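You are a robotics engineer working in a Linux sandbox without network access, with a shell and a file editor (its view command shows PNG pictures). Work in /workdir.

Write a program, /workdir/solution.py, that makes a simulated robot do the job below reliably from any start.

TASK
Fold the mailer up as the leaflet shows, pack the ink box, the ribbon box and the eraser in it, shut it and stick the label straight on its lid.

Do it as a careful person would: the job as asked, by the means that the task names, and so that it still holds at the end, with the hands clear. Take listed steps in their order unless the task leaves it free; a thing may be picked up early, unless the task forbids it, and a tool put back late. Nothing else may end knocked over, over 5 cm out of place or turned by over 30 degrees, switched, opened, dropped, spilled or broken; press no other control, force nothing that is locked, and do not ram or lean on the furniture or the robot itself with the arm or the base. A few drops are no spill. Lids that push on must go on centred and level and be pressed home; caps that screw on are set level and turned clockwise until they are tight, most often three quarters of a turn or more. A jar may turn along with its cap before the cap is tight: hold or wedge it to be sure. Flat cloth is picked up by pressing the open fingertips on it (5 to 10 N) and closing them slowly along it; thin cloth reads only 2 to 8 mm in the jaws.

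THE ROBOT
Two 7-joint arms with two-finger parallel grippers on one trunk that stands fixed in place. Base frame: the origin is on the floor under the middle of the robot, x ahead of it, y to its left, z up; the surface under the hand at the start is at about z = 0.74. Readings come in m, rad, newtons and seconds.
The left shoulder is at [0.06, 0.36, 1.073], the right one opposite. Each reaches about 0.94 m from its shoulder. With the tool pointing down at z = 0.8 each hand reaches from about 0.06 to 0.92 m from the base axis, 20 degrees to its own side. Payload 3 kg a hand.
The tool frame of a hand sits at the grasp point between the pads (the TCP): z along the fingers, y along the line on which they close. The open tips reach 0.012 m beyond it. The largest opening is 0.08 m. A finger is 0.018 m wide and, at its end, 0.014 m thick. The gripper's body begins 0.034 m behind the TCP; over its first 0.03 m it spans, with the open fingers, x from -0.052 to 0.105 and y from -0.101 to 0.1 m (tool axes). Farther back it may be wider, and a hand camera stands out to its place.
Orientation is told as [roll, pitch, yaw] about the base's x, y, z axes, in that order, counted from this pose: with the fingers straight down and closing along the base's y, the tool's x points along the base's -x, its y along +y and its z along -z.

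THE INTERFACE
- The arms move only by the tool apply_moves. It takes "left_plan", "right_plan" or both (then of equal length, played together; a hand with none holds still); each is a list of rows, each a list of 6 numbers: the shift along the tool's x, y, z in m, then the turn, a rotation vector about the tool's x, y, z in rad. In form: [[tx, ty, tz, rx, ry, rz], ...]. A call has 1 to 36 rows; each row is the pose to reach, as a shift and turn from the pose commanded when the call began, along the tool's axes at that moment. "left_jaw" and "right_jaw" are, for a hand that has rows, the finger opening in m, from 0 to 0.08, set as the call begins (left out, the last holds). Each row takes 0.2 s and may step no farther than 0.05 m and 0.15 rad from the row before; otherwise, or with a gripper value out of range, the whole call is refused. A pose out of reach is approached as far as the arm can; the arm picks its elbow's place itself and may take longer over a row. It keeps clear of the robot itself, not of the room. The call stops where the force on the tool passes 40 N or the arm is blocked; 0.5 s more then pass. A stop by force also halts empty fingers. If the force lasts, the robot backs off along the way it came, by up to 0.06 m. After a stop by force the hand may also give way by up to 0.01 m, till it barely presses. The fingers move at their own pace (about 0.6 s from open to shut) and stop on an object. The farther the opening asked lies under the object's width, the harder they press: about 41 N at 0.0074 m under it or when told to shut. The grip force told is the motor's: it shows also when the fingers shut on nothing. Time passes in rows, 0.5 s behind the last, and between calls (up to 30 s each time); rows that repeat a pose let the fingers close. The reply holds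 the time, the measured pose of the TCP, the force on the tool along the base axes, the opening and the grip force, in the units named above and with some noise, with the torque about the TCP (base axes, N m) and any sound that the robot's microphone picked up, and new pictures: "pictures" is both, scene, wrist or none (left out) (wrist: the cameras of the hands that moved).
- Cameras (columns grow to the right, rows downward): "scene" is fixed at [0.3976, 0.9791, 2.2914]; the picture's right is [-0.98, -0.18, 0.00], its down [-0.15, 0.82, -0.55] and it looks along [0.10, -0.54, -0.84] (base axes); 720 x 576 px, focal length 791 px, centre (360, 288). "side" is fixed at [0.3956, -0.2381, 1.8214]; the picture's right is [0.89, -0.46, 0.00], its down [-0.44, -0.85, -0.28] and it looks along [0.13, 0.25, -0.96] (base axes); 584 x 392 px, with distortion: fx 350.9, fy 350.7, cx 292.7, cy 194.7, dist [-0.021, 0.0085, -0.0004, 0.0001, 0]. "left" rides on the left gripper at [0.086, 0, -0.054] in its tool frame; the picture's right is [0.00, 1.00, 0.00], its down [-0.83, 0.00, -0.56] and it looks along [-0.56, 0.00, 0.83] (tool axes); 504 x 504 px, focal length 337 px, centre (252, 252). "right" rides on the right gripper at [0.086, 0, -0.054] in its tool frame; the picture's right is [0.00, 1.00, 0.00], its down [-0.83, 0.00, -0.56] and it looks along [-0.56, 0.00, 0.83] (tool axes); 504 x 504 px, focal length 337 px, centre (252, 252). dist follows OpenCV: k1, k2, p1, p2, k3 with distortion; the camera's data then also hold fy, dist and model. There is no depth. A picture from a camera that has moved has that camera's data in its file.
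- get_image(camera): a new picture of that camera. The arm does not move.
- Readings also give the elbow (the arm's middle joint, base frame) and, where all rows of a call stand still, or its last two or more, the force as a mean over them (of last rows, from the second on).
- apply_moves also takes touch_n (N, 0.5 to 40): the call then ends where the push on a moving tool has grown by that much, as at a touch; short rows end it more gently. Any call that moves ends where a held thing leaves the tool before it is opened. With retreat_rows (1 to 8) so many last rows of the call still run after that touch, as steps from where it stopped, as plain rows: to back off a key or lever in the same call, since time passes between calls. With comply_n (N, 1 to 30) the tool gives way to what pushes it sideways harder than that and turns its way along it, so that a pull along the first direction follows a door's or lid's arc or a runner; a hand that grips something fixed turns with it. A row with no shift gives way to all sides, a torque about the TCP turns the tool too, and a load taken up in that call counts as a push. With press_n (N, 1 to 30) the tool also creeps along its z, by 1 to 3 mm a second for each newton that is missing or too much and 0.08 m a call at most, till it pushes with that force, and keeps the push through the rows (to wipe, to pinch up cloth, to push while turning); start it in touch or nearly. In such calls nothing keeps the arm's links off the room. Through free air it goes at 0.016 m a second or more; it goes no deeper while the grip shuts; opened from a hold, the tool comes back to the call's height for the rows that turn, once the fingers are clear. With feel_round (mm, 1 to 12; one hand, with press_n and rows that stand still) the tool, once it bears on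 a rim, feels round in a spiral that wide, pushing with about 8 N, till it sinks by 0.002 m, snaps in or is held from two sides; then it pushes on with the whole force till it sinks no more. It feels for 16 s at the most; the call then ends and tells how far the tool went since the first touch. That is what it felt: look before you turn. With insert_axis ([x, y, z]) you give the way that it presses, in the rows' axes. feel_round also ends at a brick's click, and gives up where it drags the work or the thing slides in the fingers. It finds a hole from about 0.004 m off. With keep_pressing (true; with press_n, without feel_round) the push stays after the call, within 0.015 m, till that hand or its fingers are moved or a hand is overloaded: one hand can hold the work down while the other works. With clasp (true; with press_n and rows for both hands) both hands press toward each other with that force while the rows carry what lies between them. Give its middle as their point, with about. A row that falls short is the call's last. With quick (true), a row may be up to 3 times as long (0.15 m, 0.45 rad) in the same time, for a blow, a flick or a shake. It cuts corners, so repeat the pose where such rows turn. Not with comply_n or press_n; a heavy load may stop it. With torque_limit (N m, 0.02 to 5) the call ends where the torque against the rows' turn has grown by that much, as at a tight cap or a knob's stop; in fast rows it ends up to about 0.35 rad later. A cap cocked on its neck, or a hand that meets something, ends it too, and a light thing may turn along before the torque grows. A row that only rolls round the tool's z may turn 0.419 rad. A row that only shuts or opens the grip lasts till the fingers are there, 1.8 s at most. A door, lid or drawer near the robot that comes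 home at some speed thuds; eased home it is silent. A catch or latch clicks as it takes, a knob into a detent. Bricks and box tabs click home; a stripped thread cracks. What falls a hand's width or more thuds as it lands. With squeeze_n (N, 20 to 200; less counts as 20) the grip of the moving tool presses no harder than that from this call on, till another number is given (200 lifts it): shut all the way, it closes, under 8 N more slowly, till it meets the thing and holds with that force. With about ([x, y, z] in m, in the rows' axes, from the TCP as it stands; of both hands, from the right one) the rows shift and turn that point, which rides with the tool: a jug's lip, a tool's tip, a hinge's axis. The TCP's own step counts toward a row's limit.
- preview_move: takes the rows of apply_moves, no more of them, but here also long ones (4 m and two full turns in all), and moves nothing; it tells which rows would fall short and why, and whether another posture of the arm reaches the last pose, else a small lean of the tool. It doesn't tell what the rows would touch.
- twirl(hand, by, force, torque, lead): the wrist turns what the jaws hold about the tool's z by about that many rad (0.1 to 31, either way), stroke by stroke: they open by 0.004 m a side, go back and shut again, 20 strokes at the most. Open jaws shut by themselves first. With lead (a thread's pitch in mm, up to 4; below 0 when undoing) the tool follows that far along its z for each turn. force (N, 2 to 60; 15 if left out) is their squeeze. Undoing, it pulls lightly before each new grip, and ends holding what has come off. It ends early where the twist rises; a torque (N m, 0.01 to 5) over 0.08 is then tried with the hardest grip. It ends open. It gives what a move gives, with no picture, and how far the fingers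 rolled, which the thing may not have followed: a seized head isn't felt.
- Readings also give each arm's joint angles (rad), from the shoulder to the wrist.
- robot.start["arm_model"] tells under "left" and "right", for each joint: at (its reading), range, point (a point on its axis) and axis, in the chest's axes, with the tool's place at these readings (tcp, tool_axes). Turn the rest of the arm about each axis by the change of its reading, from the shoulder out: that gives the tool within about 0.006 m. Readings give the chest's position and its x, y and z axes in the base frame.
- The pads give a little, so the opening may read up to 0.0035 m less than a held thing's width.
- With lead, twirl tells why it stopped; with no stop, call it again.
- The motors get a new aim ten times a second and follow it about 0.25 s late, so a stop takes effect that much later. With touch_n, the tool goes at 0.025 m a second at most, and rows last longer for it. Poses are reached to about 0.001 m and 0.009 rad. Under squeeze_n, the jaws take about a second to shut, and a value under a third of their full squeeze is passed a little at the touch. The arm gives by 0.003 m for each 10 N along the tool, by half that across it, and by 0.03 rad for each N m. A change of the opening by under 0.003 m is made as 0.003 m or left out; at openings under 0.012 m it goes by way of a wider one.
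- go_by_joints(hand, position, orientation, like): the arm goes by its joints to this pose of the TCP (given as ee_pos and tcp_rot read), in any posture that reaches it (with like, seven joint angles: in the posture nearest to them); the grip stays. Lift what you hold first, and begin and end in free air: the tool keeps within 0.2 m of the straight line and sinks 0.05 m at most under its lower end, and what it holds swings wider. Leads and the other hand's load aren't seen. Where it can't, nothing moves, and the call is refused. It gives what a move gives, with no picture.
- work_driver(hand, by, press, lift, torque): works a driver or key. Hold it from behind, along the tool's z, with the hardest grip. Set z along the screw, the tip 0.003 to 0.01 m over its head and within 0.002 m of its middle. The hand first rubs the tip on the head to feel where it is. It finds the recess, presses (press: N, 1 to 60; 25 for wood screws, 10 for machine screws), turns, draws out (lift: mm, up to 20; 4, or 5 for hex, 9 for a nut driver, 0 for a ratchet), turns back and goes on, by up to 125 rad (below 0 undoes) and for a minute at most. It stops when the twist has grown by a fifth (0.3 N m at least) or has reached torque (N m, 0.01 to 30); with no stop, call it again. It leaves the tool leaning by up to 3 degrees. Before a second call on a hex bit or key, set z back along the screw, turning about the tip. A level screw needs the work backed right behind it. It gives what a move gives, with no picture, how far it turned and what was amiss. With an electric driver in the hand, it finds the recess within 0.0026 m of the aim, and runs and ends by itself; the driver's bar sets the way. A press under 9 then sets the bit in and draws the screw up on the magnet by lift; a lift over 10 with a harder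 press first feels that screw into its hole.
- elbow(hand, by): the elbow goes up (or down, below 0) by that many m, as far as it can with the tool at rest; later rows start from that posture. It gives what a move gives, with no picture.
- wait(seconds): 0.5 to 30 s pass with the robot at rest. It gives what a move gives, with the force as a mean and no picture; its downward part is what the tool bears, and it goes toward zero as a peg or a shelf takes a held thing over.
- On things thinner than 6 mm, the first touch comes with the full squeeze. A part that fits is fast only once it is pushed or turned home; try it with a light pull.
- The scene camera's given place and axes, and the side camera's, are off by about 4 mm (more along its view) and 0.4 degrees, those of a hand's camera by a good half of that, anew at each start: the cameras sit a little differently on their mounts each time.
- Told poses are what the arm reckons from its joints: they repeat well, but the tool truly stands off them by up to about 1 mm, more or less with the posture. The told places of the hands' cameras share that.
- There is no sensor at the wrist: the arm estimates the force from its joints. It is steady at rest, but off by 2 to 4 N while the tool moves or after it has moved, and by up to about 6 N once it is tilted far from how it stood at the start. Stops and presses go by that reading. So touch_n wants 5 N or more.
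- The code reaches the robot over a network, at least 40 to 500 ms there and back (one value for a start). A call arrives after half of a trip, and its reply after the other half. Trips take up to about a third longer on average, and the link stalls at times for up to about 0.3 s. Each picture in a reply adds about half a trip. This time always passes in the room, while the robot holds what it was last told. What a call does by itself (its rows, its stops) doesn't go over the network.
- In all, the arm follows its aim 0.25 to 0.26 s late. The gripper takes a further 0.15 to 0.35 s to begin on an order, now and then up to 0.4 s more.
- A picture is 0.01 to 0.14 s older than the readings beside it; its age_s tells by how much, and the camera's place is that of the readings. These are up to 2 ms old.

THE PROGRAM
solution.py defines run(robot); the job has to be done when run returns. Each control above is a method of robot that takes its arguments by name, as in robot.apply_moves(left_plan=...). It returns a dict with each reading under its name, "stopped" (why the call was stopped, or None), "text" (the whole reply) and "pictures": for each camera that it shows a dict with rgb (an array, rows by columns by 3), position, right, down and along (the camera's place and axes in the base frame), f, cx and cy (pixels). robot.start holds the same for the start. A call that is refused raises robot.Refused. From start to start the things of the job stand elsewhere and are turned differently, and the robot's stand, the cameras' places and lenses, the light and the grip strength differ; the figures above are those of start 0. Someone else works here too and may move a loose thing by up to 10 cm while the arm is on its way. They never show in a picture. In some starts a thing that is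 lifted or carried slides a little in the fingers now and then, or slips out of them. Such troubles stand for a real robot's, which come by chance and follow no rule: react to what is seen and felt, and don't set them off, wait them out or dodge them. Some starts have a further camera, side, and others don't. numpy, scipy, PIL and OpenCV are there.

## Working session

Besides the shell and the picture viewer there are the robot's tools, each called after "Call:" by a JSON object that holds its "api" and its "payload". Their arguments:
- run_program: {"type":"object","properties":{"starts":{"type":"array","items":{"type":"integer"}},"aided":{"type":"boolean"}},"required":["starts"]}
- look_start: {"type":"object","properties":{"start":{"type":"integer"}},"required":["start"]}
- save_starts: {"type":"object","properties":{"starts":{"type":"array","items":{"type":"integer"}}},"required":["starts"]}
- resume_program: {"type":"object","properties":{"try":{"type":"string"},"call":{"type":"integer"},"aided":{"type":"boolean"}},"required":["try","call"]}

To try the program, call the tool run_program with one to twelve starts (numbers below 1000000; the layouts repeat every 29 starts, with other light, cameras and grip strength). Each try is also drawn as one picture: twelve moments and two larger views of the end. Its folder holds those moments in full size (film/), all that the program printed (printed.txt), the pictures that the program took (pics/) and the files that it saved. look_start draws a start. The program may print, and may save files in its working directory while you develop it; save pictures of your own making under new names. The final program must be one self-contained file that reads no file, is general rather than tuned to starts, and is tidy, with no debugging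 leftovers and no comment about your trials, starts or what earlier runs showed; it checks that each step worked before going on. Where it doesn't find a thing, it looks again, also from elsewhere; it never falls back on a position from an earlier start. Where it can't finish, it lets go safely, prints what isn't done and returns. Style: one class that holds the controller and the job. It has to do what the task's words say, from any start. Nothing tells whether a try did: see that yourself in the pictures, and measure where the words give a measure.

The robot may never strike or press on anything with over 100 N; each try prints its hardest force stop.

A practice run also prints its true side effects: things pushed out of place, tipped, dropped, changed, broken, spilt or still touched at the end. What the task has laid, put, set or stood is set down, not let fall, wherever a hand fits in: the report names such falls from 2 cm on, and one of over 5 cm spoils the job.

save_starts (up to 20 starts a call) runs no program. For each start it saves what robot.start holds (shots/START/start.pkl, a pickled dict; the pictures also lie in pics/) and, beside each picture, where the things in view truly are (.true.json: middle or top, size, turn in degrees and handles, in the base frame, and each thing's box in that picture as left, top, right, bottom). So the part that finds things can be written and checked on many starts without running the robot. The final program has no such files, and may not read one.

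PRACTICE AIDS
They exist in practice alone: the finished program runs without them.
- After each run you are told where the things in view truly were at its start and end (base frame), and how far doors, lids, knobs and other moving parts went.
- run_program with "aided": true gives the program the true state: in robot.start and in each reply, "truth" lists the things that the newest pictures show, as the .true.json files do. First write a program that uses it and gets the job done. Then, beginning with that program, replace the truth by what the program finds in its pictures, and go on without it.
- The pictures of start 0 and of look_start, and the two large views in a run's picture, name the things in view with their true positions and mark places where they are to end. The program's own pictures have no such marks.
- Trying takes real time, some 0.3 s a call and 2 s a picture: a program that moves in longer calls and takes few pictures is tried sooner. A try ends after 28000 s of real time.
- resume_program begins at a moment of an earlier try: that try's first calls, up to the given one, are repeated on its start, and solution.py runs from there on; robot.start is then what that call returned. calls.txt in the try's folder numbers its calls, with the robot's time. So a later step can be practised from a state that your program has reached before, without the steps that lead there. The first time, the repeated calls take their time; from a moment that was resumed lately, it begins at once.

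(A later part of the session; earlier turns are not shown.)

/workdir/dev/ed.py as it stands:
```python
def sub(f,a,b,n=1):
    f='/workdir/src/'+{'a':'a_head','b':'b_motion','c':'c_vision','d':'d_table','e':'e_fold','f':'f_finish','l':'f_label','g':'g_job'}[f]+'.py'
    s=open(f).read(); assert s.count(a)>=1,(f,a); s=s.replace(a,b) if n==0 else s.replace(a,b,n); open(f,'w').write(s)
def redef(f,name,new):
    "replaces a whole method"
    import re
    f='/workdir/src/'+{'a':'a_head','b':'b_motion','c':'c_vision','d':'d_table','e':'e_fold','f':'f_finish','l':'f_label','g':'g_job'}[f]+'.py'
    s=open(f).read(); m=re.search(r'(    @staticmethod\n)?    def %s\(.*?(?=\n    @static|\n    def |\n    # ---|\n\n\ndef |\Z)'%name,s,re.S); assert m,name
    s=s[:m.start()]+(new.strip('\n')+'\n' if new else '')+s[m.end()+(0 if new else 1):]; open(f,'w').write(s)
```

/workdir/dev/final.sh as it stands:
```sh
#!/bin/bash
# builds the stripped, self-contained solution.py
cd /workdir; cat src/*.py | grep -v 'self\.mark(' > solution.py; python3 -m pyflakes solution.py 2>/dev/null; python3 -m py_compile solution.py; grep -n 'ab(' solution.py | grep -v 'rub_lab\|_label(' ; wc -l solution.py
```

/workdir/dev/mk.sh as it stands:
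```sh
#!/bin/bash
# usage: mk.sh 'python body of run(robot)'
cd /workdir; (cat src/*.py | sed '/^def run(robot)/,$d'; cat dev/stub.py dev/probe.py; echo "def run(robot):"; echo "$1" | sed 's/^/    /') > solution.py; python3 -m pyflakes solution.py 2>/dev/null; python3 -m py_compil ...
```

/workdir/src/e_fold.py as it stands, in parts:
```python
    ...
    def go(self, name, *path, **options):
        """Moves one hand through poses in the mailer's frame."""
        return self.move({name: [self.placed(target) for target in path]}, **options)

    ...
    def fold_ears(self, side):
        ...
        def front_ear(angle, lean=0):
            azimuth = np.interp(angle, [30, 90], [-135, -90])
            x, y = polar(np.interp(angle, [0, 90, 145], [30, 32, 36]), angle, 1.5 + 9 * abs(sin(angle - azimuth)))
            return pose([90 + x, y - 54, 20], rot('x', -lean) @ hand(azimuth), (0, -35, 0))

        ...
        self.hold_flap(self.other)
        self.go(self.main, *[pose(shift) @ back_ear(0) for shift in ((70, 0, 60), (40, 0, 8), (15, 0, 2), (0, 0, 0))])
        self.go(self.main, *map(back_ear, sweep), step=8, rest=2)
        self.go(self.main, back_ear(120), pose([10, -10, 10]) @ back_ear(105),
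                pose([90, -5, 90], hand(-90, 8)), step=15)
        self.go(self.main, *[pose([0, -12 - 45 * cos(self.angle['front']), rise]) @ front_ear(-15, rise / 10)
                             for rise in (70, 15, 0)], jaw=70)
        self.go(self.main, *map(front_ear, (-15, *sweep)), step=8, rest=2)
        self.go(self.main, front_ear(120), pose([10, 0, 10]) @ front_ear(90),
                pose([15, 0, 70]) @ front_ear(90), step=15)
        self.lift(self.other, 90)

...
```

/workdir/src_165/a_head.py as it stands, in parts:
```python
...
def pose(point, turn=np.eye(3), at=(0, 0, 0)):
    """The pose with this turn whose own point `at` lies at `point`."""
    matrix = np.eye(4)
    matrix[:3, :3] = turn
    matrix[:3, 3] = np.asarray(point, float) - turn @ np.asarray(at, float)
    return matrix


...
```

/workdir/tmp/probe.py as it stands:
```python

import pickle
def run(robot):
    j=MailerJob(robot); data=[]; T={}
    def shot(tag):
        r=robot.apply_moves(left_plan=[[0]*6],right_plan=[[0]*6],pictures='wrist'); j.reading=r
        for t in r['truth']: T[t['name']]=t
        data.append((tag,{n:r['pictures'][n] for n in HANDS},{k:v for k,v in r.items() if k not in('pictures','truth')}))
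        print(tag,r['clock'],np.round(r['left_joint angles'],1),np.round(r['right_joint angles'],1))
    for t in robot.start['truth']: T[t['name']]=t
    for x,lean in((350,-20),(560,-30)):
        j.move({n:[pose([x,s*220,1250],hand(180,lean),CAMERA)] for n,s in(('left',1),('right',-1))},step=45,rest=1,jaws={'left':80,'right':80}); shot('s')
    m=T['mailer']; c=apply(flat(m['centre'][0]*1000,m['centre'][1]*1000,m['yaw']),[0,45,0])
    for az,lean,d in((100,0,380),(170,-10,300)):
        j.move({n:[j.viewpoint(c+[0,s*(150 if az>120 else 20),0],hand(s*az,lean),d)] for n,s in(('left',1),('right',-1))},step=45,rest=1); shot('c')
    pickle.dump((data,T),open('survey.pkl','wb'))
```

```bash
cd /workdir/dev; cat > e1.py <<'E'
from ed import *
sub('e','''        self.go(self.main, front_ear(120), pose([10, 0, 10]) @ front_ear(90),
                pose([15, 0, 70]) @ front_ear(90), step=15)
''','''        self.go(self.main, front_ear(120),
                *[pose(shift) @ front_ear(90) for shift in ((10, 0, 10), (15, 0, 42), (35, 0, 70))], step=15)
''')
sub('d','>= 225]','>= 230]')
E
python3 e1.py; cd ..; tail -13 dev/probe.py; dev/mk.sh 'dev(robot,[*ALL[:3],halflift,ALL[3]])'
```

```text
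    j.press_ridge=press_ridge
def halflift(j):
    done=set(); lo=j.lift_outer; go=j.go
    def lift_outer(top):
        if j.main in done: return lo(top)
        done.add(j.main)
        def cut(name,*p,**k):
            if len(p)==19: go(name,*p[:14],**k); raise RuntimeError('test')
            return go(name,*p,**k)
        j.go=cut
        try: lo(top)
        finally: del j.go
    j.lift_outer=lift_outer
```

Call:
{"api": "run_program", "payload": {"starts": [410,411,412], "aided": true}}

```text
start 410: the program ran to its end; ended at 1078 s after 463 calls; force stops 0; side effects: none; picture: runs/170_start410/film.png
truly, at the start (base frame, m): mailer middle [0.413, -0.049, 0.741], turned 19.0 degrees; ink box middle [0.361, 0.313, 0.749], turned -81.0 degrees; mailer inside top [0.412, -0.045, 0.743], turned 19.0 degrees; ribbon box middle [0.539, 0.192, 0.748], turned 159.0 degrees; eraser middle [0.341, -0.247, 0.748], turned -28.0 degrees; label middle [0.38, -0.369, 0.799], turned -82.0 degrees; label feeder middle [0.417, -0.364, 0.775], turned -82.0 degrees; mailer front wall middle [0.44, -0.124, 0.741], turned to 0.0 degrees (shut 90.0, open 0.0); mailer left front ear middle [0.333, -0.16, 0.741], turned to -0.0 degrees (shut 90.0, open 0.0); mailer right front ear middle [0.545, -0.086, 0.741], turned to -0.0 degrees (shut 90.0, open 0.0); mailer left outer wall middle [0.298, -0.089, 0.741], turned to -0.0 degrees (shut 90.0, open 0.0); mailer left wall top middle [0.268, -0.1, 0.741], turned to -0.0 degrees (shut 90.0, open 0.0); mailer right lid wing middle [0.458, 0.135, 0.741], turned to 0.0 degrees (shut 90.0, open 0.0); mailer left inner wall middle [0.239, -0.11, 0.741], turned to -0.0 degrees (shut 90.0, open 0.0);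 mailer right outer wall middle [0.529, -0.009, 0.741], turned to -0.0 degrees (shut 90.0, open 0.0); mailer right back ear middle [0.494, 0.062, 0.741], turned to 0.0 degrees (shut 90.0, open 0.0)
truly, at the end (base frame, m): mailer middle [0.389, 0.147, 0.741], turned -89.0 degrees; ink box middle [0.45, 0.449, 0.749], turned -81.0 degrees; mailer inside top [0.393, 0.147, 0.743], turned -89.0 degrees; ribbon box middle [0.56, 0.36, 0.748], turned 159.0 degrees; eraser middle [0.312, -0.266, 0.748], turned -21.0 degrees; label middle [0.38, -0.369, 0.799], turned -82.0 degrees; mailer right lid wing middle [0.468, 0.046, 0.843], turned to -0.0 degrees (shut 90.0, open 0.0); mailer left lid wing middle [0.463, 0.251, 0.843], turned to 0.0 degrees (shut 90.0, open 0.0); mailer tuck flap middle [0.501, 0.15, 0.908], turned to -1.3 degrees (shut 90.0, open 0.0); mailer right wall top middle [0.391, 0.057, 0.799], turned to 88.7 degrees (shut 90.0, open 0.0); mailer left wall top middle [0.387, 0.237, 0.799], turned to 89.3 degrees (shut 90.0, open 0.0); mailer lid middle [0.465, 0.149, 0.842], turned to -27.6 degrees (shut 90.0, open 0.0); mailer right back ear middle [0.421, 0.058, 0.769], turned to 89.4 degrees (shut 90.0, open 0.0); mailer left back ear middle [0.416, 0.238, 0.769], turned to 89.4 degrees (shut 90.0, open 0.0); mailer left outer wall middle [0.387, 0.241, 0.77], turned to 89.5 degrees (shut 90.0, open 0.0); mailer right outer wall middle [0.391, 0.054, 0.77], turned to 89.5 degrees (shut 90.0, open 0.0)
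truly, parts that move: mailer front wall turns from 90 (shut) to 0 (open) degrees: 0 at the start, 0 to 151.5 on the way, 90 at the end; mailer left front ear turns from 90 (shut) to 0 (open) degrees: -0 at the start, -36.4 to 146.3 on the way, 89.4 at the end; mailer right front ear turns from 90 (shut) to 0 (open) degrees: -0 at the start, -36.4 to 147.4 on the way, 89.4 at the end; mailer left outer wall turns from 90 (shut) to 0 (open) degrees: -0 at the start, -0 to 90.5 on the way, 89.5 at the end; mailer left wall top turns from 90 (shut) to 0 (open) degrees: -0 at the start, -1.6 to 90.7 on the way, 89.3 at the end; mailer right lid wing turns from 90 (shut) to 0 (open) degrees: 0 at the start, 0 to 0.1 on the way, -0 at the end; mailer left inner wall turns from 90 (shut) to 0 (open) degrees: -0 at the start, -0 to 154.5 on the way, 89.9 at the end; mailer right outer wall turns from 90 (shut) to 0 (open) degrees: -0 at the start, -0.3 to 90.9 on the way, 89.5 at the end
trouble: test
trouble: test

start 411: the program ran to its end; ended at 935 s after 430 calls; force stops 0; side effects: none; picture: runs/170_start411/film.png
truly, at the start (base frame, m): mailer middle [0.343, 0.099, 0.741], turned -89.0 degrees; ink box middle [0.6, 0.305, 0.749], turned 147.0 degrees; mailer inside top [0.347, 0.099, 0.743], turned -89.0 degrees; ribbon box middle [0.447, 0.388, 0.748], turned -24.0 degrees; eraser middle [0.38, -0.286, 0.748], turned -8.0 degrees; label middle [0.559, -0.169, 0.799], turned -73.0 degrees; label feeder middle [0.595, -0.158, 0.775], turned -73.0 degrees; mailer right lid wing middle [0.503, -0.001, 0.741], turned to 0.0 degrees (shut 90.0, open 0.0); mailer left lid wing middle [0.501, 0.204, 0.741], turned to 0.0 degrees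 (shut 90.0, open 0.0); mailer left back ear middle [0.42, 0.213, 0.741], turned to 0.0 degrees (shut 90.0, open 0.0); mailer right back ear middle [0.423, -0.012, 0.741], turned to 0.0 degrees (shut 90.0, open 0.0); mailer left inner wall middle [0.341, 0.284, 0.741], turned to -0.0 degrees (shut 90.0, open 0.0); leaflet middle [0.782, 0.029, 0.873], turned -88.0 degrees; mailer left wall top middle [0.341, 0.253, 0.741], turned to -0.0 degrees (shut 90.0, open 0.0); mailer right inner wall middle [0.345, -0.085, 0.741], turned to -0.0 degrees (shut 90.0, open 0.0); mailer left outer wall middle [0.342, 0.221, 0.741], turned to -0.0 degrees (shut 90.0, open 0.0)
truly, at the end (base frame, m): mailer middle [0.394, 0.162, 0.741], turned -87.0 degrees; ink box middle [0.602, 0.379, 0.749], turned 146.0 degrees; mailer inside top [0.398, 0.163, 0.743], turned -87.0 degrees; ribbon box middle [0.473, 0.439, 0.748], turned -25.0 degrees; eraser middle [0.38, -0.286, 0.748], turned -8.0 degrees; label middle [0.559, -0.169, 0.799], turned -73.0 degrees; mailer right lid wing middle [0.475, 0.064, 0.843], turned to -0.0 degrees (shut 90.0, open 0.0); mailer left lid wing middle [0.464, 0.269, 0.843], turned to -0.0 degrees (shut 90.0, open 0.0); mailer tuck flap middle [0.505, 0.168, 0.909], turned to -1.3 degrees (shut 90.0, open 0.0); mailer right wall top middle [0.399, 0.072, 0.799], turned to 88.1 degrees (shut 90.0, open 0.0); mailer left wall top middle [0.389, 0.252, 0.799], turned to 88.9 degrees (shut 90.0, open 0.0); mailer lid middle [0.47, 0.167, 0.843], turned to -26.9 degrees (shut 90.0, open 0.0); mailer left back ear middle [0.419, 0.254, 0.769], turned to 89.4 degrees (shut 90.0, open 0.0); mailer right back ear middle [0.429, 0.074, 0.769], turned to 89.4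 degrees (shut 90.0, open 0.0); mailer left outer wall middle [0.389, 0.256, 0.77], turned to 89.5 degrees (shut 90.0, open 0.0); mailer right outer wall middle [0.399, 0.069, 0.77], turned to 89.5 degrees (shut 90.0, open 0.0)
truly, parts that move: mailer right lid wing turns from 90 (shut) to 0 (open) degrees: 0 at the start, 0 to 0 on the way, -0 at the end; mailer left lid wing turns from 90 (shut) to 0 (open) degrees: 0 at the start, 0 to 0 on the way, -0 at the end; mailer left back ear turns from 90 (shut) to 0 (open) degrees: 0 at the start, -0.8 to 145.9 on the way, 89.4 at the end; mailer right back ear turns from 90 (shut) to 0 (open) degrees: 0 at the start, -0.8 to 147.9 on the way, 89.4 at the end; mailer left inner wall turns from 90 (shut) to 0 (open) degrees: -0 at the start, -0 to 154.5 on the way, 90.3 at the end; mailer left wall top turns from 90 (shut) to 0 (open) degrees: -0 at the start, -1.5 to 90.2 on the way, 88.9 at the end; mailer right inner wall turns from 90 (shut) to 0 (open) degrees: -0 at the start, -0.1 to 154.6 on the way, 91.2 at the end; mailer left outer wall turns from 90 (shut) to 0 (open) degrees: -0 at the start, -0.1 to 90.4 on the way, 89.5 at the end
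trouble: test
trouble: test

start 412: the program ran to its end; ended at 801 s after 386 calls; force stops 0; side effects: none; picture: runs/170_start412/film.png
truly, at the start (base frame, m): mailer middle [0.475, -0.048, 0.741], turned -80.0 degrees; ink box middle [0.675, 0.277, 0.749], turned 176.0 degrees; mailer inside top [0.479, -0.047, 0.743], turned -80.0 degrees; ribbon box middle [0.636, 0.173, 0.748], turned -150.0 degrees; eraser middle [0.39, -0.411, 0.748], turned -149.0 degrees; label middle [0.484, -0.345, 0.799], turned -122.0 degrees; label feeder middle [0.515, -0.365, 0.775], turned -122.0 degrees; mailer right inner wall middle [0.509, -0.229, 0.741], turned to -0.0 degrees (shut 90.0, open 0.0); mailer right wall top middle [0.503, -0.199, 0.741], turned to -0.0 degrees (shut 90.0, open 0.0); mailer right front ear middle [0.418, -0.172, 0.741], turned to -0.0 degrees (shut 90.0, open 0.0); mailer right outer wall middle [0.497, -0.168, 0.741], turned to -0.0 degrees (shut 90.0, open 0.0); mailer right back ear middle [0.573, -0.144, 0.741], turned to 0.0 degrees (shut 90.0, open 0.0); mailer front wall middle [0.397, -0.062, 0.741], turned to 0.0 degrees (shut 90.0, open 0.0); mailer left back ear middle [0.532, 0.077, 0.741], turned to 0.0 degrees (shut 90.0, open 0.0); mailer left lid wing middle [0.613, 0.082, 0.741], turned to 0.0 degrees (shut 90.0, open 0.0); mailer right lid wing middle [0.65, -0.12, 0.741], turned to 0.0 degrees (shut 90.0, open 0.0)
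truly, at the end (base frame, m): mailer middle [0.489, 0.154, 0.741], turned -89.0 degrees; ink box middle [0.687, 0.361, 0.749], turned 176.0 degrees; mailer inside top [0.493, 0.154, 0.743], turned -89.0 degrees; ribbon box middle [0.587, 0.429, 0.748], turned -150.0 degrees; eraser middle [0.39, -0.411, 0.748], turned -149.0 degrees; label middle [0.484, -0.345, 0.799], turned -122.0 degrees; mailer right lid wing middle [0.566, 0.052, 0.843], turned to -0.4 degrees (shut 90.0, open 0.0); mailer left lid wing middle [0.563, 0.257, 0.843], turned to 0.1 degrees (shut 90.0, open 0.0); mailer tuck flap middle [0.6, 0.155, 0.908], turned to -1.4 degrees (shut 90.0, open 0.0); mailer right wall top middle [0.49, 0.063, 0.799], turned to 87.5 degrees (shut 90.0, open 0.0); mailer left wall top middle [0.488, 0.244, 0.799], turned to 88.8 degrees (shut 90.0, open 0.0); mailer lid middle [0.565, 0.155, 0.843], turned to -27.1 degrees (shut 90.0, open 0.0); mailer right back ear middle [0.52, 0.064, 0.769], turned to 89.4 degrees (shut 90.0, open 0.0); mailer left back ear middle [0.517, 0.244, 0.769], turned to 89.4 degrees (shut 90.0, open 0.0); mailer right outer wall middle [0.49, 0.06, 0.77], turned to 89.5 degrees (shut 90.0, open 0.0); mailer left outer wall middle [0.488, 0.247, 0.77], turned to 89.5 degrees (shut 90.0, open 0.0)
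truly, parts that move: mailer right inner wall turns from 90 (shut) to 0 (open) degrees: -0 at the start, -0.1 to 154.4 on the way, 91.8 at the end; mailer right wall top turns from 90 (shut) to 0 (open) degrees: -0 at the start, -0.6 to 89.6 on the way, 87.5 at the end; mailer right front ear turns from 90 (shut) to 0 (open) degrees: -0 at the start, -33.8 to 146.4 on the way, 89.4 at the end; mailer right outer wall turns from 90 (shut) to 0 (open) degrees: -0 at the start, -0 to 90.5 on the way, 89.5 at the end; mailer right back ear turns from 90 (shut) to 0 (open) degrees: 0 at the start, -1.9 to 146.5 on the way, 89.4 at the end; mailer front wall turns from 90 (shut) to 0 (open) degrees: 0 at the start, 0 to 150.9 on the way, 89.6 at the end; mailer left back ear turns from 90 (shut) to 0 (open) degrees: 0 at the start, -1.3 to 147.7 on the way, 89.4 at the end; mailer left lid wing turns from 90 (shut) to 0 (open) degrees: 0 at the start, 0 to 0.1 on the way, 0.1 at the end
trouble: test
trouble: test
```

```bash
cd /workdir; dev/final.sh; awk 'length>120' solution.py; python3 -m pyflakes solution.py; grep -cE "mark\(|truth|pickle|open\(" solution.py; diff dev/final_165.py solution.py | grep -c '^[<>]'; cp solution.py dev/final_171.py; cp -r src src_171
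```

```text
1797 solution.py
0
34
python3.13: No module named pyflakes
```

Call:
{"api": "run_program", "payload": {"starts": [439,440,432,433,424,425,426,428,430,436,437,438]}}

```text
start 439: the program ran to its end; ended at 1612 s after 705 calls; force stops 1, the hardest at 40 N; side effects: none; picture: runs/171_start439/film.png
truly, at the start (base frame, m): mailer middle [0.413, -0.049, 0.741], turned 19.0 degrees; ink box middle [0.361, 0.313, 0.749], turned -81.0 degrees; mailer inside top [0.412, -0.045, 0.743], turned 19.0 degrees; ribbon box middle [0.539, 0.192, 0.748], turned 159.0 degrees; eraser middle [0.341, -0.247, 0.748], turned -28.0 degrees; label middle [0.38, -0.369, 0.799], turned -82.0 degrees; label feeder middle [0.417, -0.364, 0.775], turned -82.0 degrees; mailer right lid wing middle [0.458, 0.135, 0.741], turned to 0.0 degrees (shut 90.0, open 0.0); mailer right back ear middle [0.494, 0.062, 0.741], turned to 0.0 degrees (shut 90.0, open 0.0); mailer right inner wall middle [0.588, 0.012, 0.741], turned to -0.0 degrees (shut 90.0, open 0.0); mailer right wall top middle [0.559, 0.002, 0.741], turned to -0.0 degrees (shut 90.0, open 0.0); mailer right outer wall middle [0.529, -0.009, 0.741], turned to -0.0 degrees (shut 90.0, open 0.0); mailer lid middle [0.361, 0.101, 0.741], turned to -0.0 degrees (shut 90.0, open 0.0); mailer tuck flap middle [0.337, 0.171, 0.741], turned to -0.0 degrees (shut 90.0, open 0.0); mailer front wall middle [0.44, -0.124, 0.741], turned to 0.0 degrees (shut 90.0, open 0.0); mailer back wall middle [0.387, 0.027, 0.741], turned to -0.0 degrees (shut 90.0, open 0.0)
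truly, at the end (base frame, m): mailer middle [0.388, 0.152, 0.741], turned -81.0 degrees; mailer inside top [0.392, 0.153, 0.743], turned -81.0 degrees; eraser middle [0.399, 0.15, 0.751], turned 9.0 degrees; label middle [0.388, 0.132, 0.798], turned -82.0 degrees; label feeder middle [0.417, -0.363, 0.775], turned -82.0 degrees; mailer left wall top middle [0.374, 0.241, 0.799], turned to 87.7 degrees (shut 90.0, open 0.0); mailer left back ear middle [0.402, 0.246, 0.768], turned to 89.4 degrees (shut 90.0, open 0.0); mailer left outer wall middle [0.373, 0.244, 0.77], turned to 89.5 degrees (shut 90.0, open 0.0); mailer left inner wall middle [0.374, 0.237, 0.771], turned to 91.6 degrees (shut 90.0, open 0.0); mailer left lid wing middle [0.377, 0.228, 0.776], turned to 103.2 degrees (shut 90.0, open 0.0); mailer left front ear middle [0.345, 0.236, 0.769], turned to 89.4 degrees (shut 90.0, open 0.0)
truly, parts that move: mailer right lid wing turns from 90 (shut) to 0 (open) degrees: 0 at the start, -0.6 to 172 on the way, 92.1 at the end; mailer right back ear turns from 90 (shut) to 0 (open) degrees: 0 at the start, -0.8 to 145.4 on the way, 89.4 at the end; mailer right inner wall turns from 90 (shut) to 0 (open) degrees: -0 at the start, -0.1 to 154.4 on the way, 92.9 at the end; mailer right wall top turns from 90 (shut) to 0 (open) degrees: -0 at the start, -0.6 to 90 on the way, 86.4 at the end; mailer right outer wall turns from 90 (shut) to 0 (open) degrees: -0 at the start, -0.2 to 90.5 on the way, 89.5 at the end; mailer lid turns from 90 (shut) to 0 (open) degrees: -0 at the start, -58.1 to 91.5 on the way, 91.5 at the end; mailer tuck flap turns from 90 (shut) to 0 (open) degrees: -0 at the start, -2.6 to 111.5 on the way, 88 at the end; mailer front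 wall turns from 90 (shut) to 0 (open) degrees: 0 at the start, 0 to 151.4 on the way, 89.3 at the end
trouble: the ink box has slipped out
trouble: nothing was felt where the card should be
done

start 440: the program ran to its end; ended at 1170 s after 553 calls; force stops 0; side effects: none; picture: runs/171_start440/film.png
truly, at the start (base frame, m): mailer middle [0.343, 0.099, 0.741], turned -89.0 degrees; ink box middle [0.6, 0.305, 0.749], turned 147.0 degrees; mailer inside top [0.347, 0.099, 0.743], turned -89.0 degrees; ribbon box middle [0.448, 0.388, 0.748], turned -24.0 degrees; eraser middle [0.379, -0.287, 0.748], turned -8.0 degrees; label middle [0.559, -0.169, 0.799], turned -73.0 degrees; label feeder middle [0.595, -0.158, 0.775], turned -73.0 degrees; mailer right lid wing middle [0.503, -0.002, 0.741], turned to 0.0 degrees (shut 90.0, open 0.0); mailer right back ear middle [0.423, -0.012, 0.741], turned to 0.0 degrees (shut 90.0, open 0.0); mailer right inner wall middle [0.345, -0.085, 0.741], turned to -0.0 degrees (shut 90.0, open 0.0); mailer right wall top middle [0.345, -0.054, 0.741], turned to -0.0 degrees (shut 90.0, open 0.0); mailer right outer wall middle [0.344, -0.023, 0.741], turned to -0.0 degrees (shut 90.0, open 0.0); mailer lid middle [0.501, 0.101, 0.741], turned to -0.0 degrees (shut 90.0, open 0.0); mailer tuck flap middle [0.576, 0.102, 0.741], turned to -0.0 degrees (shut 90.0, open 0.0); mailer back wall middle [0.423, 0.1, 0.741], turned to -0.0 degrees (shut 90.0, open 0.0); leaflet middle [0.782, 0.029, 0.873], turned -88.0 degrees
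truly, at the end (base frame, m): mailer middle [0.394, 0.161, 0.741], turned -84.0 degrees; ink box middle [0.395, 0.202, 0.752], turned -174.0 degrees; mailer inside top [0.398, 0.161, 0.743], turned -84.0 degrees; ribbon box middle [0.4, 0.117, 0.751], turned 5.0 degrees; eraser middle [0.401, 0.158, 0.751], turned 5.0 degrees; label middle [0.397, 0.14, 0.798], turned -84.0 degrees; label feeder middle [0.595, -0.158, 0.775], turned -73.0 degrees; mailer left wall top middle [0.385, 0.251, 0.799], turned to 87.9 degrees (shut 90.0, open 0.0); mailer left back ear middle [0.414, 0.253, 0.768], turned to 89.4 degrees (shut 90.0, open 0.0); mailer left outer wall middle [0.385, 0.254, 0.77], turned to 89.5 degrees (shut 90.0, open 0.0); mailer left inner wall middle [0.386, 0.247, 0.771], turned to 91.3 degrees (shut 90.0, open 0.0); mailer left lid wing middle [0.387, 0.238, 0.776], turned to 103.2 degrees (shut 90.0, open 0.0); mailer left front ear middle [0.356, 0.248, 0.769], turned to 89.4 degrees (shut 90.0, open 0.0)
truly, parts that move: mailer right lid wing turns from 90 (shut) to 0 (open) degrees: 0 at the start, -0.3 to 172 on the way, 91.4 at the end; mailer right back ear turns from 90 (shut) to 0 (open) degrees: 0 at the start, -0.6 to 146.4 on the way, 89.4 at the end; mailer right inner wall turns from 90 (shut) to 0 (open) degrees: -0 at the start, -0.1 to 154.6 on the way, 92.9 at the end; mailer right wall top turns from 90 (shut) to 0 (open) degrees: -0 at the start, -1.5 to 89.7 on the way, 86.4 at the end; mailer right outer wall turns from 90 (shut) to 0 (open) degrees: -0 at the start, -0 to 90.5 on the way, 89.5 at the end; mailer lid turns from 90 (shut) to 0 (open) degrees: -0 at the start, -58.2 to 91.5 on the way, 91.5 at the end; mailer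 tuck flap turns from 90 (shut) to 0 (open) degrees: -0 at the start, -2.8 to 112.9 on the way, 88 at the end; mailer back wall turns from 90 (shut) to 0 (open) degrees: -0 at the start, -0 to 91.3 on the way, 91.2 at the end
done

start 432: the program ran to its end; ended at 1316 s after 631 calls; force stops 0; side effects: none; picture: runs/171_start432/film.png
truly, at the start (base frame, m): mailer middle [0.333, 0.085, 0.741], turned -101.0 degrees; ink box middle [0.45, 0.395, 0.749], turned 92.0 degrees; mailer inside top [0.337, 0.085, 0.743], turned -101.0 degrees; ribbon box middle [0.617, 0.31, 0.748], turned -163.0 degrees; eraser middle [0.339, -0.237, 0.748], turned 115.0 degrees; label middle [0.522, -0.169, 0.799], turned -93.0 degrees; mailer right back ear middle [0.388, -0.04, 0.741], turned to 0.0 degrees (shut 90.0, open 0.0); mailer right lid wing middle [0.468, -0.047, 0.741], turned to 0.0 degrees (shut 90.0, open 0.0); mailer left inner wall middle [0.37, 0.267, 0.741], turned to -0.0 degrees (shut 90.0, open 0.0); mailer left back ear middle [0.432, 0.18, 0.741], turned to 0.0 degrees (shut 90.0, open 0.0); mailer left wall top middle [0.364, 0.236, 0.741], turned to -0.0 degrees (shut 90.0, open 0.0); mailer right outer wall middle [0.309, -0.034, 0.741], turned to -0.0 degrees (shut 90.0, open 0.0); mailer left lid wing middle [0.509, 0.154, 0.741], turned to 0.0 degrees (shut 90.0, open 0.0); mailer right wall top middle [0.302, -0.065, 0.741], turned to -0.0 degrees (shut 90.0, open 0.0); mailer left outer wall middle [0.357, 0.205, 0.741], turned to -0.0 degrees (shut 90.0, open 0.0); mailer back wall middle [0.412, 0.069, 0.741], turned to -0.0 degrees (shut 90.0, open 0.0)
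truly, at the end (base frame, m): mailer middle [0.432, 0.201, 0.741], turned -81.0 degrees; ink box middle [0.426, 0.241, 0.752], turned -170.0 degrees; mailer inside top [0.436, 0.201, 0.743], turned -81.0 degrees; ribbon box middle [0.439, 0.158, 0.751], turned -172.0 degrees; eraser middle [0.434, 0.198, 0.751], turned 10.0 degrees; label middle [0.435, 0.182, 0.798], turned -81.0 degrees; label feeder middle [0.559, -0.171, 0.775], turned -93.0 degrees; mailer left wall top middle [0.417, 0.29, 0.799], turned to 86.8 degrees (shut 90.0, open 0.0); mailer left back ear middle [0.445, 0.294, 0.768], turned to 89.4 degrees (shut 90.0, open 0.0); mailer left outer wall middle [0.417, 0.293, 0.77], turned to 89.5 degrees (shut 90.0, open 0.0); mailer left inner wall middle [0.418, 0.286, 0.771], turned to 92.4 degrees (shut 90.0, open 0.0); mailer left lid wing middle [0.42, 0.277, 0.776], turned to 103.3 degrees (shut 90.0, open 0.0); mailer left front ear middle [0.388, 0.285, 0.769], turned to 89.4 degrees (shut 90.0, open 0.0)
truly, parts that move: mailer right back ear turns from 90 (shut) to 0 (open) degrees: 0 at the start, -0.6 to 143.8 on the way, 89.4 at the end; mailer right lid wing turns from 90 (shut) to 0 (open) degrees: 0 at the start, -0.1 to 172 on the way, 91.1 at the end; mailer left inner wall turns from 90 (shut) to 0 (open) degrees: -0 at the start, -0 to 154.5 on the way, 92.4 at the end; mailer left back ear turns from 90 (shut) to 0 (open) degrees: 0 at the start, -0.6 to 148.1 on the way, 89.4 at the end; mailer left wall top turns from 90 (shut) to 0 (open) degrees: -0 at the start, -1.6 to 90 on the way, 86.8 at the end; mailer right outer wall turns from 90 (shut) to 0 (open) degrees: -0 at the start, -0 to 90.5 on the way, 89.5 at the end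; mailer left lid wing turns from 90 (shut) to 0 (open) degrees: 0 at the start, 0 to 172 on the way, 103.3 at the end; mailer right wall top turns from 90 (shut) to 0 (open) degrees: -0 at the start, -1.5 to 89.3 on the way, 85.7 at the end
trouble: nothing was felt where the card should be
trouble: nothing was felt where the card should be
done

start 433: the program ran to its end; ended at 1316 s after 583 calls; force stops 0; side effects: none; picture: runs/171_start433/film.png
truly, at the start (base frame, m): mailer middle [0.411, 0.074, 0.741], turned -140.0 degrees; ink box middle [0.429, 0.342, 0.749], turned 23.0 degrees; mailer inside top [0.414, 0.071, 0.743], turned -140.0 degrees; ribbon box middle [0.596, 0.353, 0.748], turned -35.0 degrees; eraser middle [0.301, -0.212, 0.748], turned 48.0 degrees; label middle [0.487, -0.239, 0.799], turned -107.0 degrees; label feeder middle [0.523, -0.25, 0.775], turned -107.0 degrees; mailer tuck flap middle [0.562, -0.104, 0.741], turned to -0.0 degrees (shut 90.0, open 0.0); mailer lid middle [0.514, -0.047, 0.741], turned to -0.0 degrees (shut 90.0, open 0.0); mailer left front ear middle [0.445, 0.206, 0.741], turned to -0.0 degrees (shut 90.0, open 0.0); mailer right lid wing middle [0.436, -0.114, 0.741], turned to 0.0 degrees (shut 90.0, open 0.0); mailer left inner wall middle [0.552, 0.194, 0.741], turned to -0.0 degrees (shut 90.0, open 0.0); mailer left wall top middle [0.528, 0.173, 0.741], turned to -0.0 degrees (shut 90.0, open 0.0); mailer left lid wing middle [0.592, 0.019, 0.741], turned to 0.0 degrees (shut 90.0, open 0.0); mailer left outer wall middle [0.504, 0.153, 0.741], turned to -0.0 degrees (shut 90.0, open 0.0); mailer back wall middle [0.463, 0.013, 0.741], turned to -0.0 degrees (shut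 90.0, open 0.0)
truly, at the end (base frame, m): mailer middle [0.391, 0.133, 0.741], turned -87.0 degrees; ink box middle [0.389, 0.173, 0.752], turned 4.0 degrees; mailer inside top [0.395, 0.133, 0.743], turned -87.0 degrees; ribbon box middle [0.394, 0.089, 0.751], turned 3.0 degrees; eraser middle [0.398, 0.127, 0.751], turned 3.0 degrees; label middle [0.392, 0.115, 0.798], turned -87.0 degrees; label feeder middle [0.523, -0.25, 0.775], turned -107.0 degrees; mailer left wall top middle [0.386, 0.223, 0.799], turned to 88.0 degrees (shut 90.0, open 0.0); mailer left back ear middle [0.415, 0.225, 0.768], turned to 89.4 degrees (shut 90.0, open 0.0); mailer left outer wall middle [0.386, 0.227, 0.77], turned to 89.5 degrees (shut 90.0, open 0.0); mailer left inner wall middle [0.386, 0.22, 0.771], turned to 91.3 degrees (shut 90.0, open 0.0); mailer left lid wing middle [0.388, 0.21, 0.776], turned to 103.2 degrees (shut 90.0, open 0.0); mailer left front ear middle [0.357, 0.222, 0.769], turned to 89.4 degrees (shut 90.0, open 0.0)
truly, parts that move: mailer tuck flap turns from 90 (shut) to 0 (open) degrees: -0 at the start, -2.7 to 112.9 on the way, 88 at the end; mailer lid turns from 90 (shut) to 0 (open) degrees: -0 at the start, -58.2 to 91.5 on the way, 91.5 at the end; mailer left front ear turns from 90 (shut) to 0 (open) degrees: -0 at the start, -37.1 to 146.3 on the way, 89.4 at the end; mailer right lid wing turns from 90 (shut) to 0 (open) degrees: 0 at the start, -0.7 to 172 on the way, 99.2 at the end; mailer left inner wall turns from 90 (shut) to 0 (open) degrees: -0 at the start, -0 to 154.4 on the way, 91.3 at the end; mailer left wall top turns from 90 (shut) to 0 (open) degrees: -0 at the start, -0.5 to 90.5 on the way, 88 at the end;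 mailer left lid wing turns from 90 (shut) to 0 (open) degrees: 0 at the start, -1.6 to 172 on the way, 103.2 at the end; mailer left outer wall turns from 90 (shut) to 0 (open) degrees: -0 at the start, -0 to 90.5 on the way, 89.5 at the end
trouble: the ink box was not caught
done

start 424: the program ran to its end; ended at 1147 s after 550 calls; force stops 0; side effects: none; picture: runs/171_start424/film.png
truly, at the start (base frame, m): mailer middle [0.45, -0.082, 0.741], turned -54.0 degrees; ink box middle [0.52, 0.305, 0.749], turned -77.0 degrees; mailer inside top [0.454, -0.079, 0.743], turned -54.0 degrees; ribbon box middle [0.592, 0.185, 0.748], turned 103.0 degrees; eraser middle [0.362, -0.421, 0.748], turned -58.0 degrees; label middle [0.535, -0.395, 0.799], turned -76.0 degrees; mailer left back ear middle [0.448, 0.055, 0.741], turned to 0.0 degrees (shut 90.0, open 0.0); mailer left lid wing middle [0.519, 0.094, 0.741], turned to 0.0 degrees (shut 90.0, open 0.0); label feeder middle [0.572, -0.386, 0.775], turned -76.0 degrees; mailer back wall middle [0.515, -0.035, 0.741], turned to -0.0 degrees (shut 90.0, open 0.0); mailer left outer wall middle [0.379, 0.017, 0.741], turned to -0.0 degrees (shut 90.0, open 0.0); mailer lid middle [0.579, 0.011, 0.741], turned to -0.0 degrees (shut 90.0, open 0.0); mailer left wall top middle [0.36, 0.043, 0.741], turned to -0.0 degrees (shut 90.0, open 0.0); mailer left inner wall middle [0.342, 0.068, 0.741], turned to -0.0 degrees (shut 90.0, open 0.0); mailer tuck flap middle [0.639, 0.055, 0.741], turned to -0.0 degrees (shut 90.0, open 0.0); mailer right inner wall middle [0.558, -0.232, 0.741], turned to -0.0 degrees (shut 90.0, open 0.0)
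truly, at the end (base frame, m): mailer middle [0.487, 0.037, 0.741], turned -88.0 degrees; ink box middle [0.488, 0.077, 0.752], turned 2.0 degrees; mailer inside top [0.491, 0.037, 0.743], turned -88.0 degrees; ribbon box middle [0.489, -0.007, 0.751], turned -179.0 degrees; eraser middle [0.497, 0.032, 0.751], turned 2.0 degrees; label middle [0.489, 0.016, 0.798], turned -87.0 degrees; label feeder middle [0.572, -0.386, 0.775], turned -76.0 degrees; mailer left wall top middle [0.484, 0.127, 0.799], turned to 87.1 degrees (shut 90.0, open 0.0); mailer left outer wall middle [0.484, 0.13, 0.77], turned to 89.5 degrees (shut 90.0, open 0.0); mailer left back ear middle [0.512, 0.128, 0.768], turned to 89.4 degrees (shut 90.0, open 0.0); mailer left inner wall middle [0.484, 0.123, 0.771], turned to 92.2 degrees (shut 90.0, open 0.0); mailer left front ear middle [0.454, 0.126, 0.769], turned to 89.4 degrees (shut 90.0, open 0.0); mailer left lid wing middle [0.485, 0.114, 0.776], turned to 103.2 degrees (shut 90.0, open 0.0); mailer right wall top middle [0.49, -0.053, 0.799], turned to 87.0 degrees (shut 90.0, open 0.0); mailer right outer wall middle [0.491, -0.057, 0.77], turned to 89.5 degrees (shut 90.0, open 0.0); mailer right front ear middle [0.461, -0.054, 0.769], turned to 89.4 degrees (shut 90.0, open 0.0)
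truly, parts that move: mailer left back ear turns from 90 (shut) to 0 (open) degrees: 0 at the start, -1 to 149.3 on the way, 89.4 at the end; mailer left lid wing turns from 90 (shut) to 0 (open) degrees: 0 at the start, 0 to 172 on the way, 103.2 at the end; mailer back wall turns from 90 (shut) to 0 (open) degrees: -0 at the start, -0 to 91.2 on the way, 91.2 at the end; mailer left outer wall turns from 90 (shut) to 0 (open) degrees: -0 at the start, -0 to 90.5 on the way, 89.5 at the end; mailer lid turns from 90 (shut) to 0 (open) degrees: -0 at the start, -58 to 91.5 on the way, 91.5 at the end; mailer left wall top turns from 90 (shut) to 0 (open) degrees: -0 at the start, -0.5 to 89.3 on the way, 87.1 at the end; mailer left inner wall turns from 90 (shut) to 0 (open) degrees: -0 at the start, -0 to 154.4 on the way, 92.2 at the end; mailer tuck flap turns from 90 (shut) to 0 (open) degrees: -0 at the start, -2.6 to 113.3 on the way, 88 at the end
done

start 425: the program ran to its end; ended at 1216 s after 556 calls; force stops 0; side effects: none; picture: runs/171_start425/film.png
truly, at the start (base frame, m): mailer middle [0.508, -0.154, 0.741], turned -111.0 degrees; ink box middle [0.475, 0.297, 0.749], turned 147.0 degrees; mailer inside top [0.512, -0.155, 0.743], turned -111.0 degrees; ribbon box middle [0.425, 0.112, 0.748], turned -18.0 degrees; eraser middle [0.513, -0.454, 0.748], turned -138.0 degrees; label middle [0.645, -0.428, 0.799], turned -75.0 degrees; label feeder middle [0.681, -0.418, 0.775], turned -75.0 degrees; mailer right back ear middle [0.541, -0.287, 0.741], turned to 0.0 degrees (shut 90.0, open 0.0); mailer right lid wing middle [0.619, -0.307, 0.741], turned to 0.0 degrees (shut 90.0, open 0.0); mailer right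 inner wall middle [0.441, -0.326, 0.741], turned to -0.0 degrees (shut 90.0, open 0.0); mailer right wall top middle [0.452, -0.297, 0.741], turned to -0.0 degrees (shut 90.0, open 0.0); mailer right outer wall middle [0.464, -0.268, 0.741], turned to -0.0 degrees (shut 90.0, open 0.0); mailer left inner wall middle [0.576, 0.018, 0.741], turned to -0.0 degrees (shut 90.0, open 0.0); mailer back wall middle [0.583, -0.183, 0.741], turned to -0.0 degrees (shut 90.0, open 0.0); mailer lid middle [0.656, -0.212, 0.741], turned to -0.0 degrees (shut 90.0, open 0.0); mailer left wall top middle [0.564, -0.011, 0.741], turned to -0.0 degrees (shut 90.0, open 0.0)
truly, at the end (base frame, m): mailer middle [0.5, 0.037, 0.741], turned -88.0 degrees; ink box middle [0.503, 0.079, 0.752], turned -177.0 degrees; mailer inside top [0.504, 0.037, 0.743], turned -88.0 degrees; ribbon box middle [0.503, -0.006, 0.751], turned 3.0 degrees; eraser middle [0.508, 0.036, 0.751], turned -178.0 degrees; label middle [0.501, 0.017, 0.798], turned -87.0 degrees; label feeder middle [0.681, -0.418, 0.775], turned -75.0 degrees; mailer left wall top middle [0.496, 0.127, 0.799], turned to 87.3 degrees (shut 90.0, open 0.0); mailer left outer wall middle [0.496, 0.13, 0.77], turned to 89.5 degrees (shut 90.0, open 0.0); mailer left front ear middle [0.467, 0.126, 0.769], turned to 89.4 degrees (shut 90.0, open 0.0); mailer left inner wall middle [0.496, 0.123, 0.771], turned to 91.9 degrees (shut 90.0, open 0.0); mailer left back ear middle [0.525, 0.128, 0.768], turned to 89.4 degrees (shut 90.0, open 0.0); mailer left lid wing middle [0.498, 0.114, 0.776], turned to 103.2 degrees (shut 90.0, open 0.0); mailer right wall top middle [0.503, -0.053, 0.799], turned to 87.2 degrees (shut 90.0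, open 0.0); mailer right outer wall middle [0.503, -0.057, 0.77], turned to 89.5 degrees (shut 90.0, open 0.0); mailer right front ear middle [0.474, -0.054, 0.769], turned to 89.4 degrees (shut 90.0, open 0.0)
truly, parts that move: mailer right back ear turns from 90 (shut) to 0 (open) degrees: 0 at the start, 0 to 145 on the way, 89.4 at the end; mailer right lid wing turns from 90 (shut) to 0 (open) degrees: 0 at the start, -0.4 to 172 on the way, 97.1 at the end; mailer right inner wall turns from 90 (shut) to 0 (open) degrees: -0 at the start, -0.1 to 154.5 on the way, 92.1 at the end; mailer right wall top turns from 90 (shut) to 0 (open) degrees: -0 at the start, -0.6 to 89.8 on the way, 87.2 at the end; mailer right outer wall turns from 90 (shut) to 0 (open) degrees: -0 at the start, -0 to 90.5 on the way, 89.5 at the end; mailer left inner wall turns from 90 (shut) to 0 (open) degrees: -0 at the start, -0 to 154.4 on the way, 91.9 at the end; mailer back wall turns from 90 (shut) to 0 (open) degrees: -0 at the start, -0 to 91.2 on the way, 91.2 at the end; mailer lid turns from 90 (shut) to 0 (open) degrees: -0 at the start, -57.5 to 91.5 on the way, 91.5 at the end
done

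start 426: the program ran to its end; ended at 1507 s after 629 calls; force stops 0; side effects: none; picture: runs/171_start426/film.png
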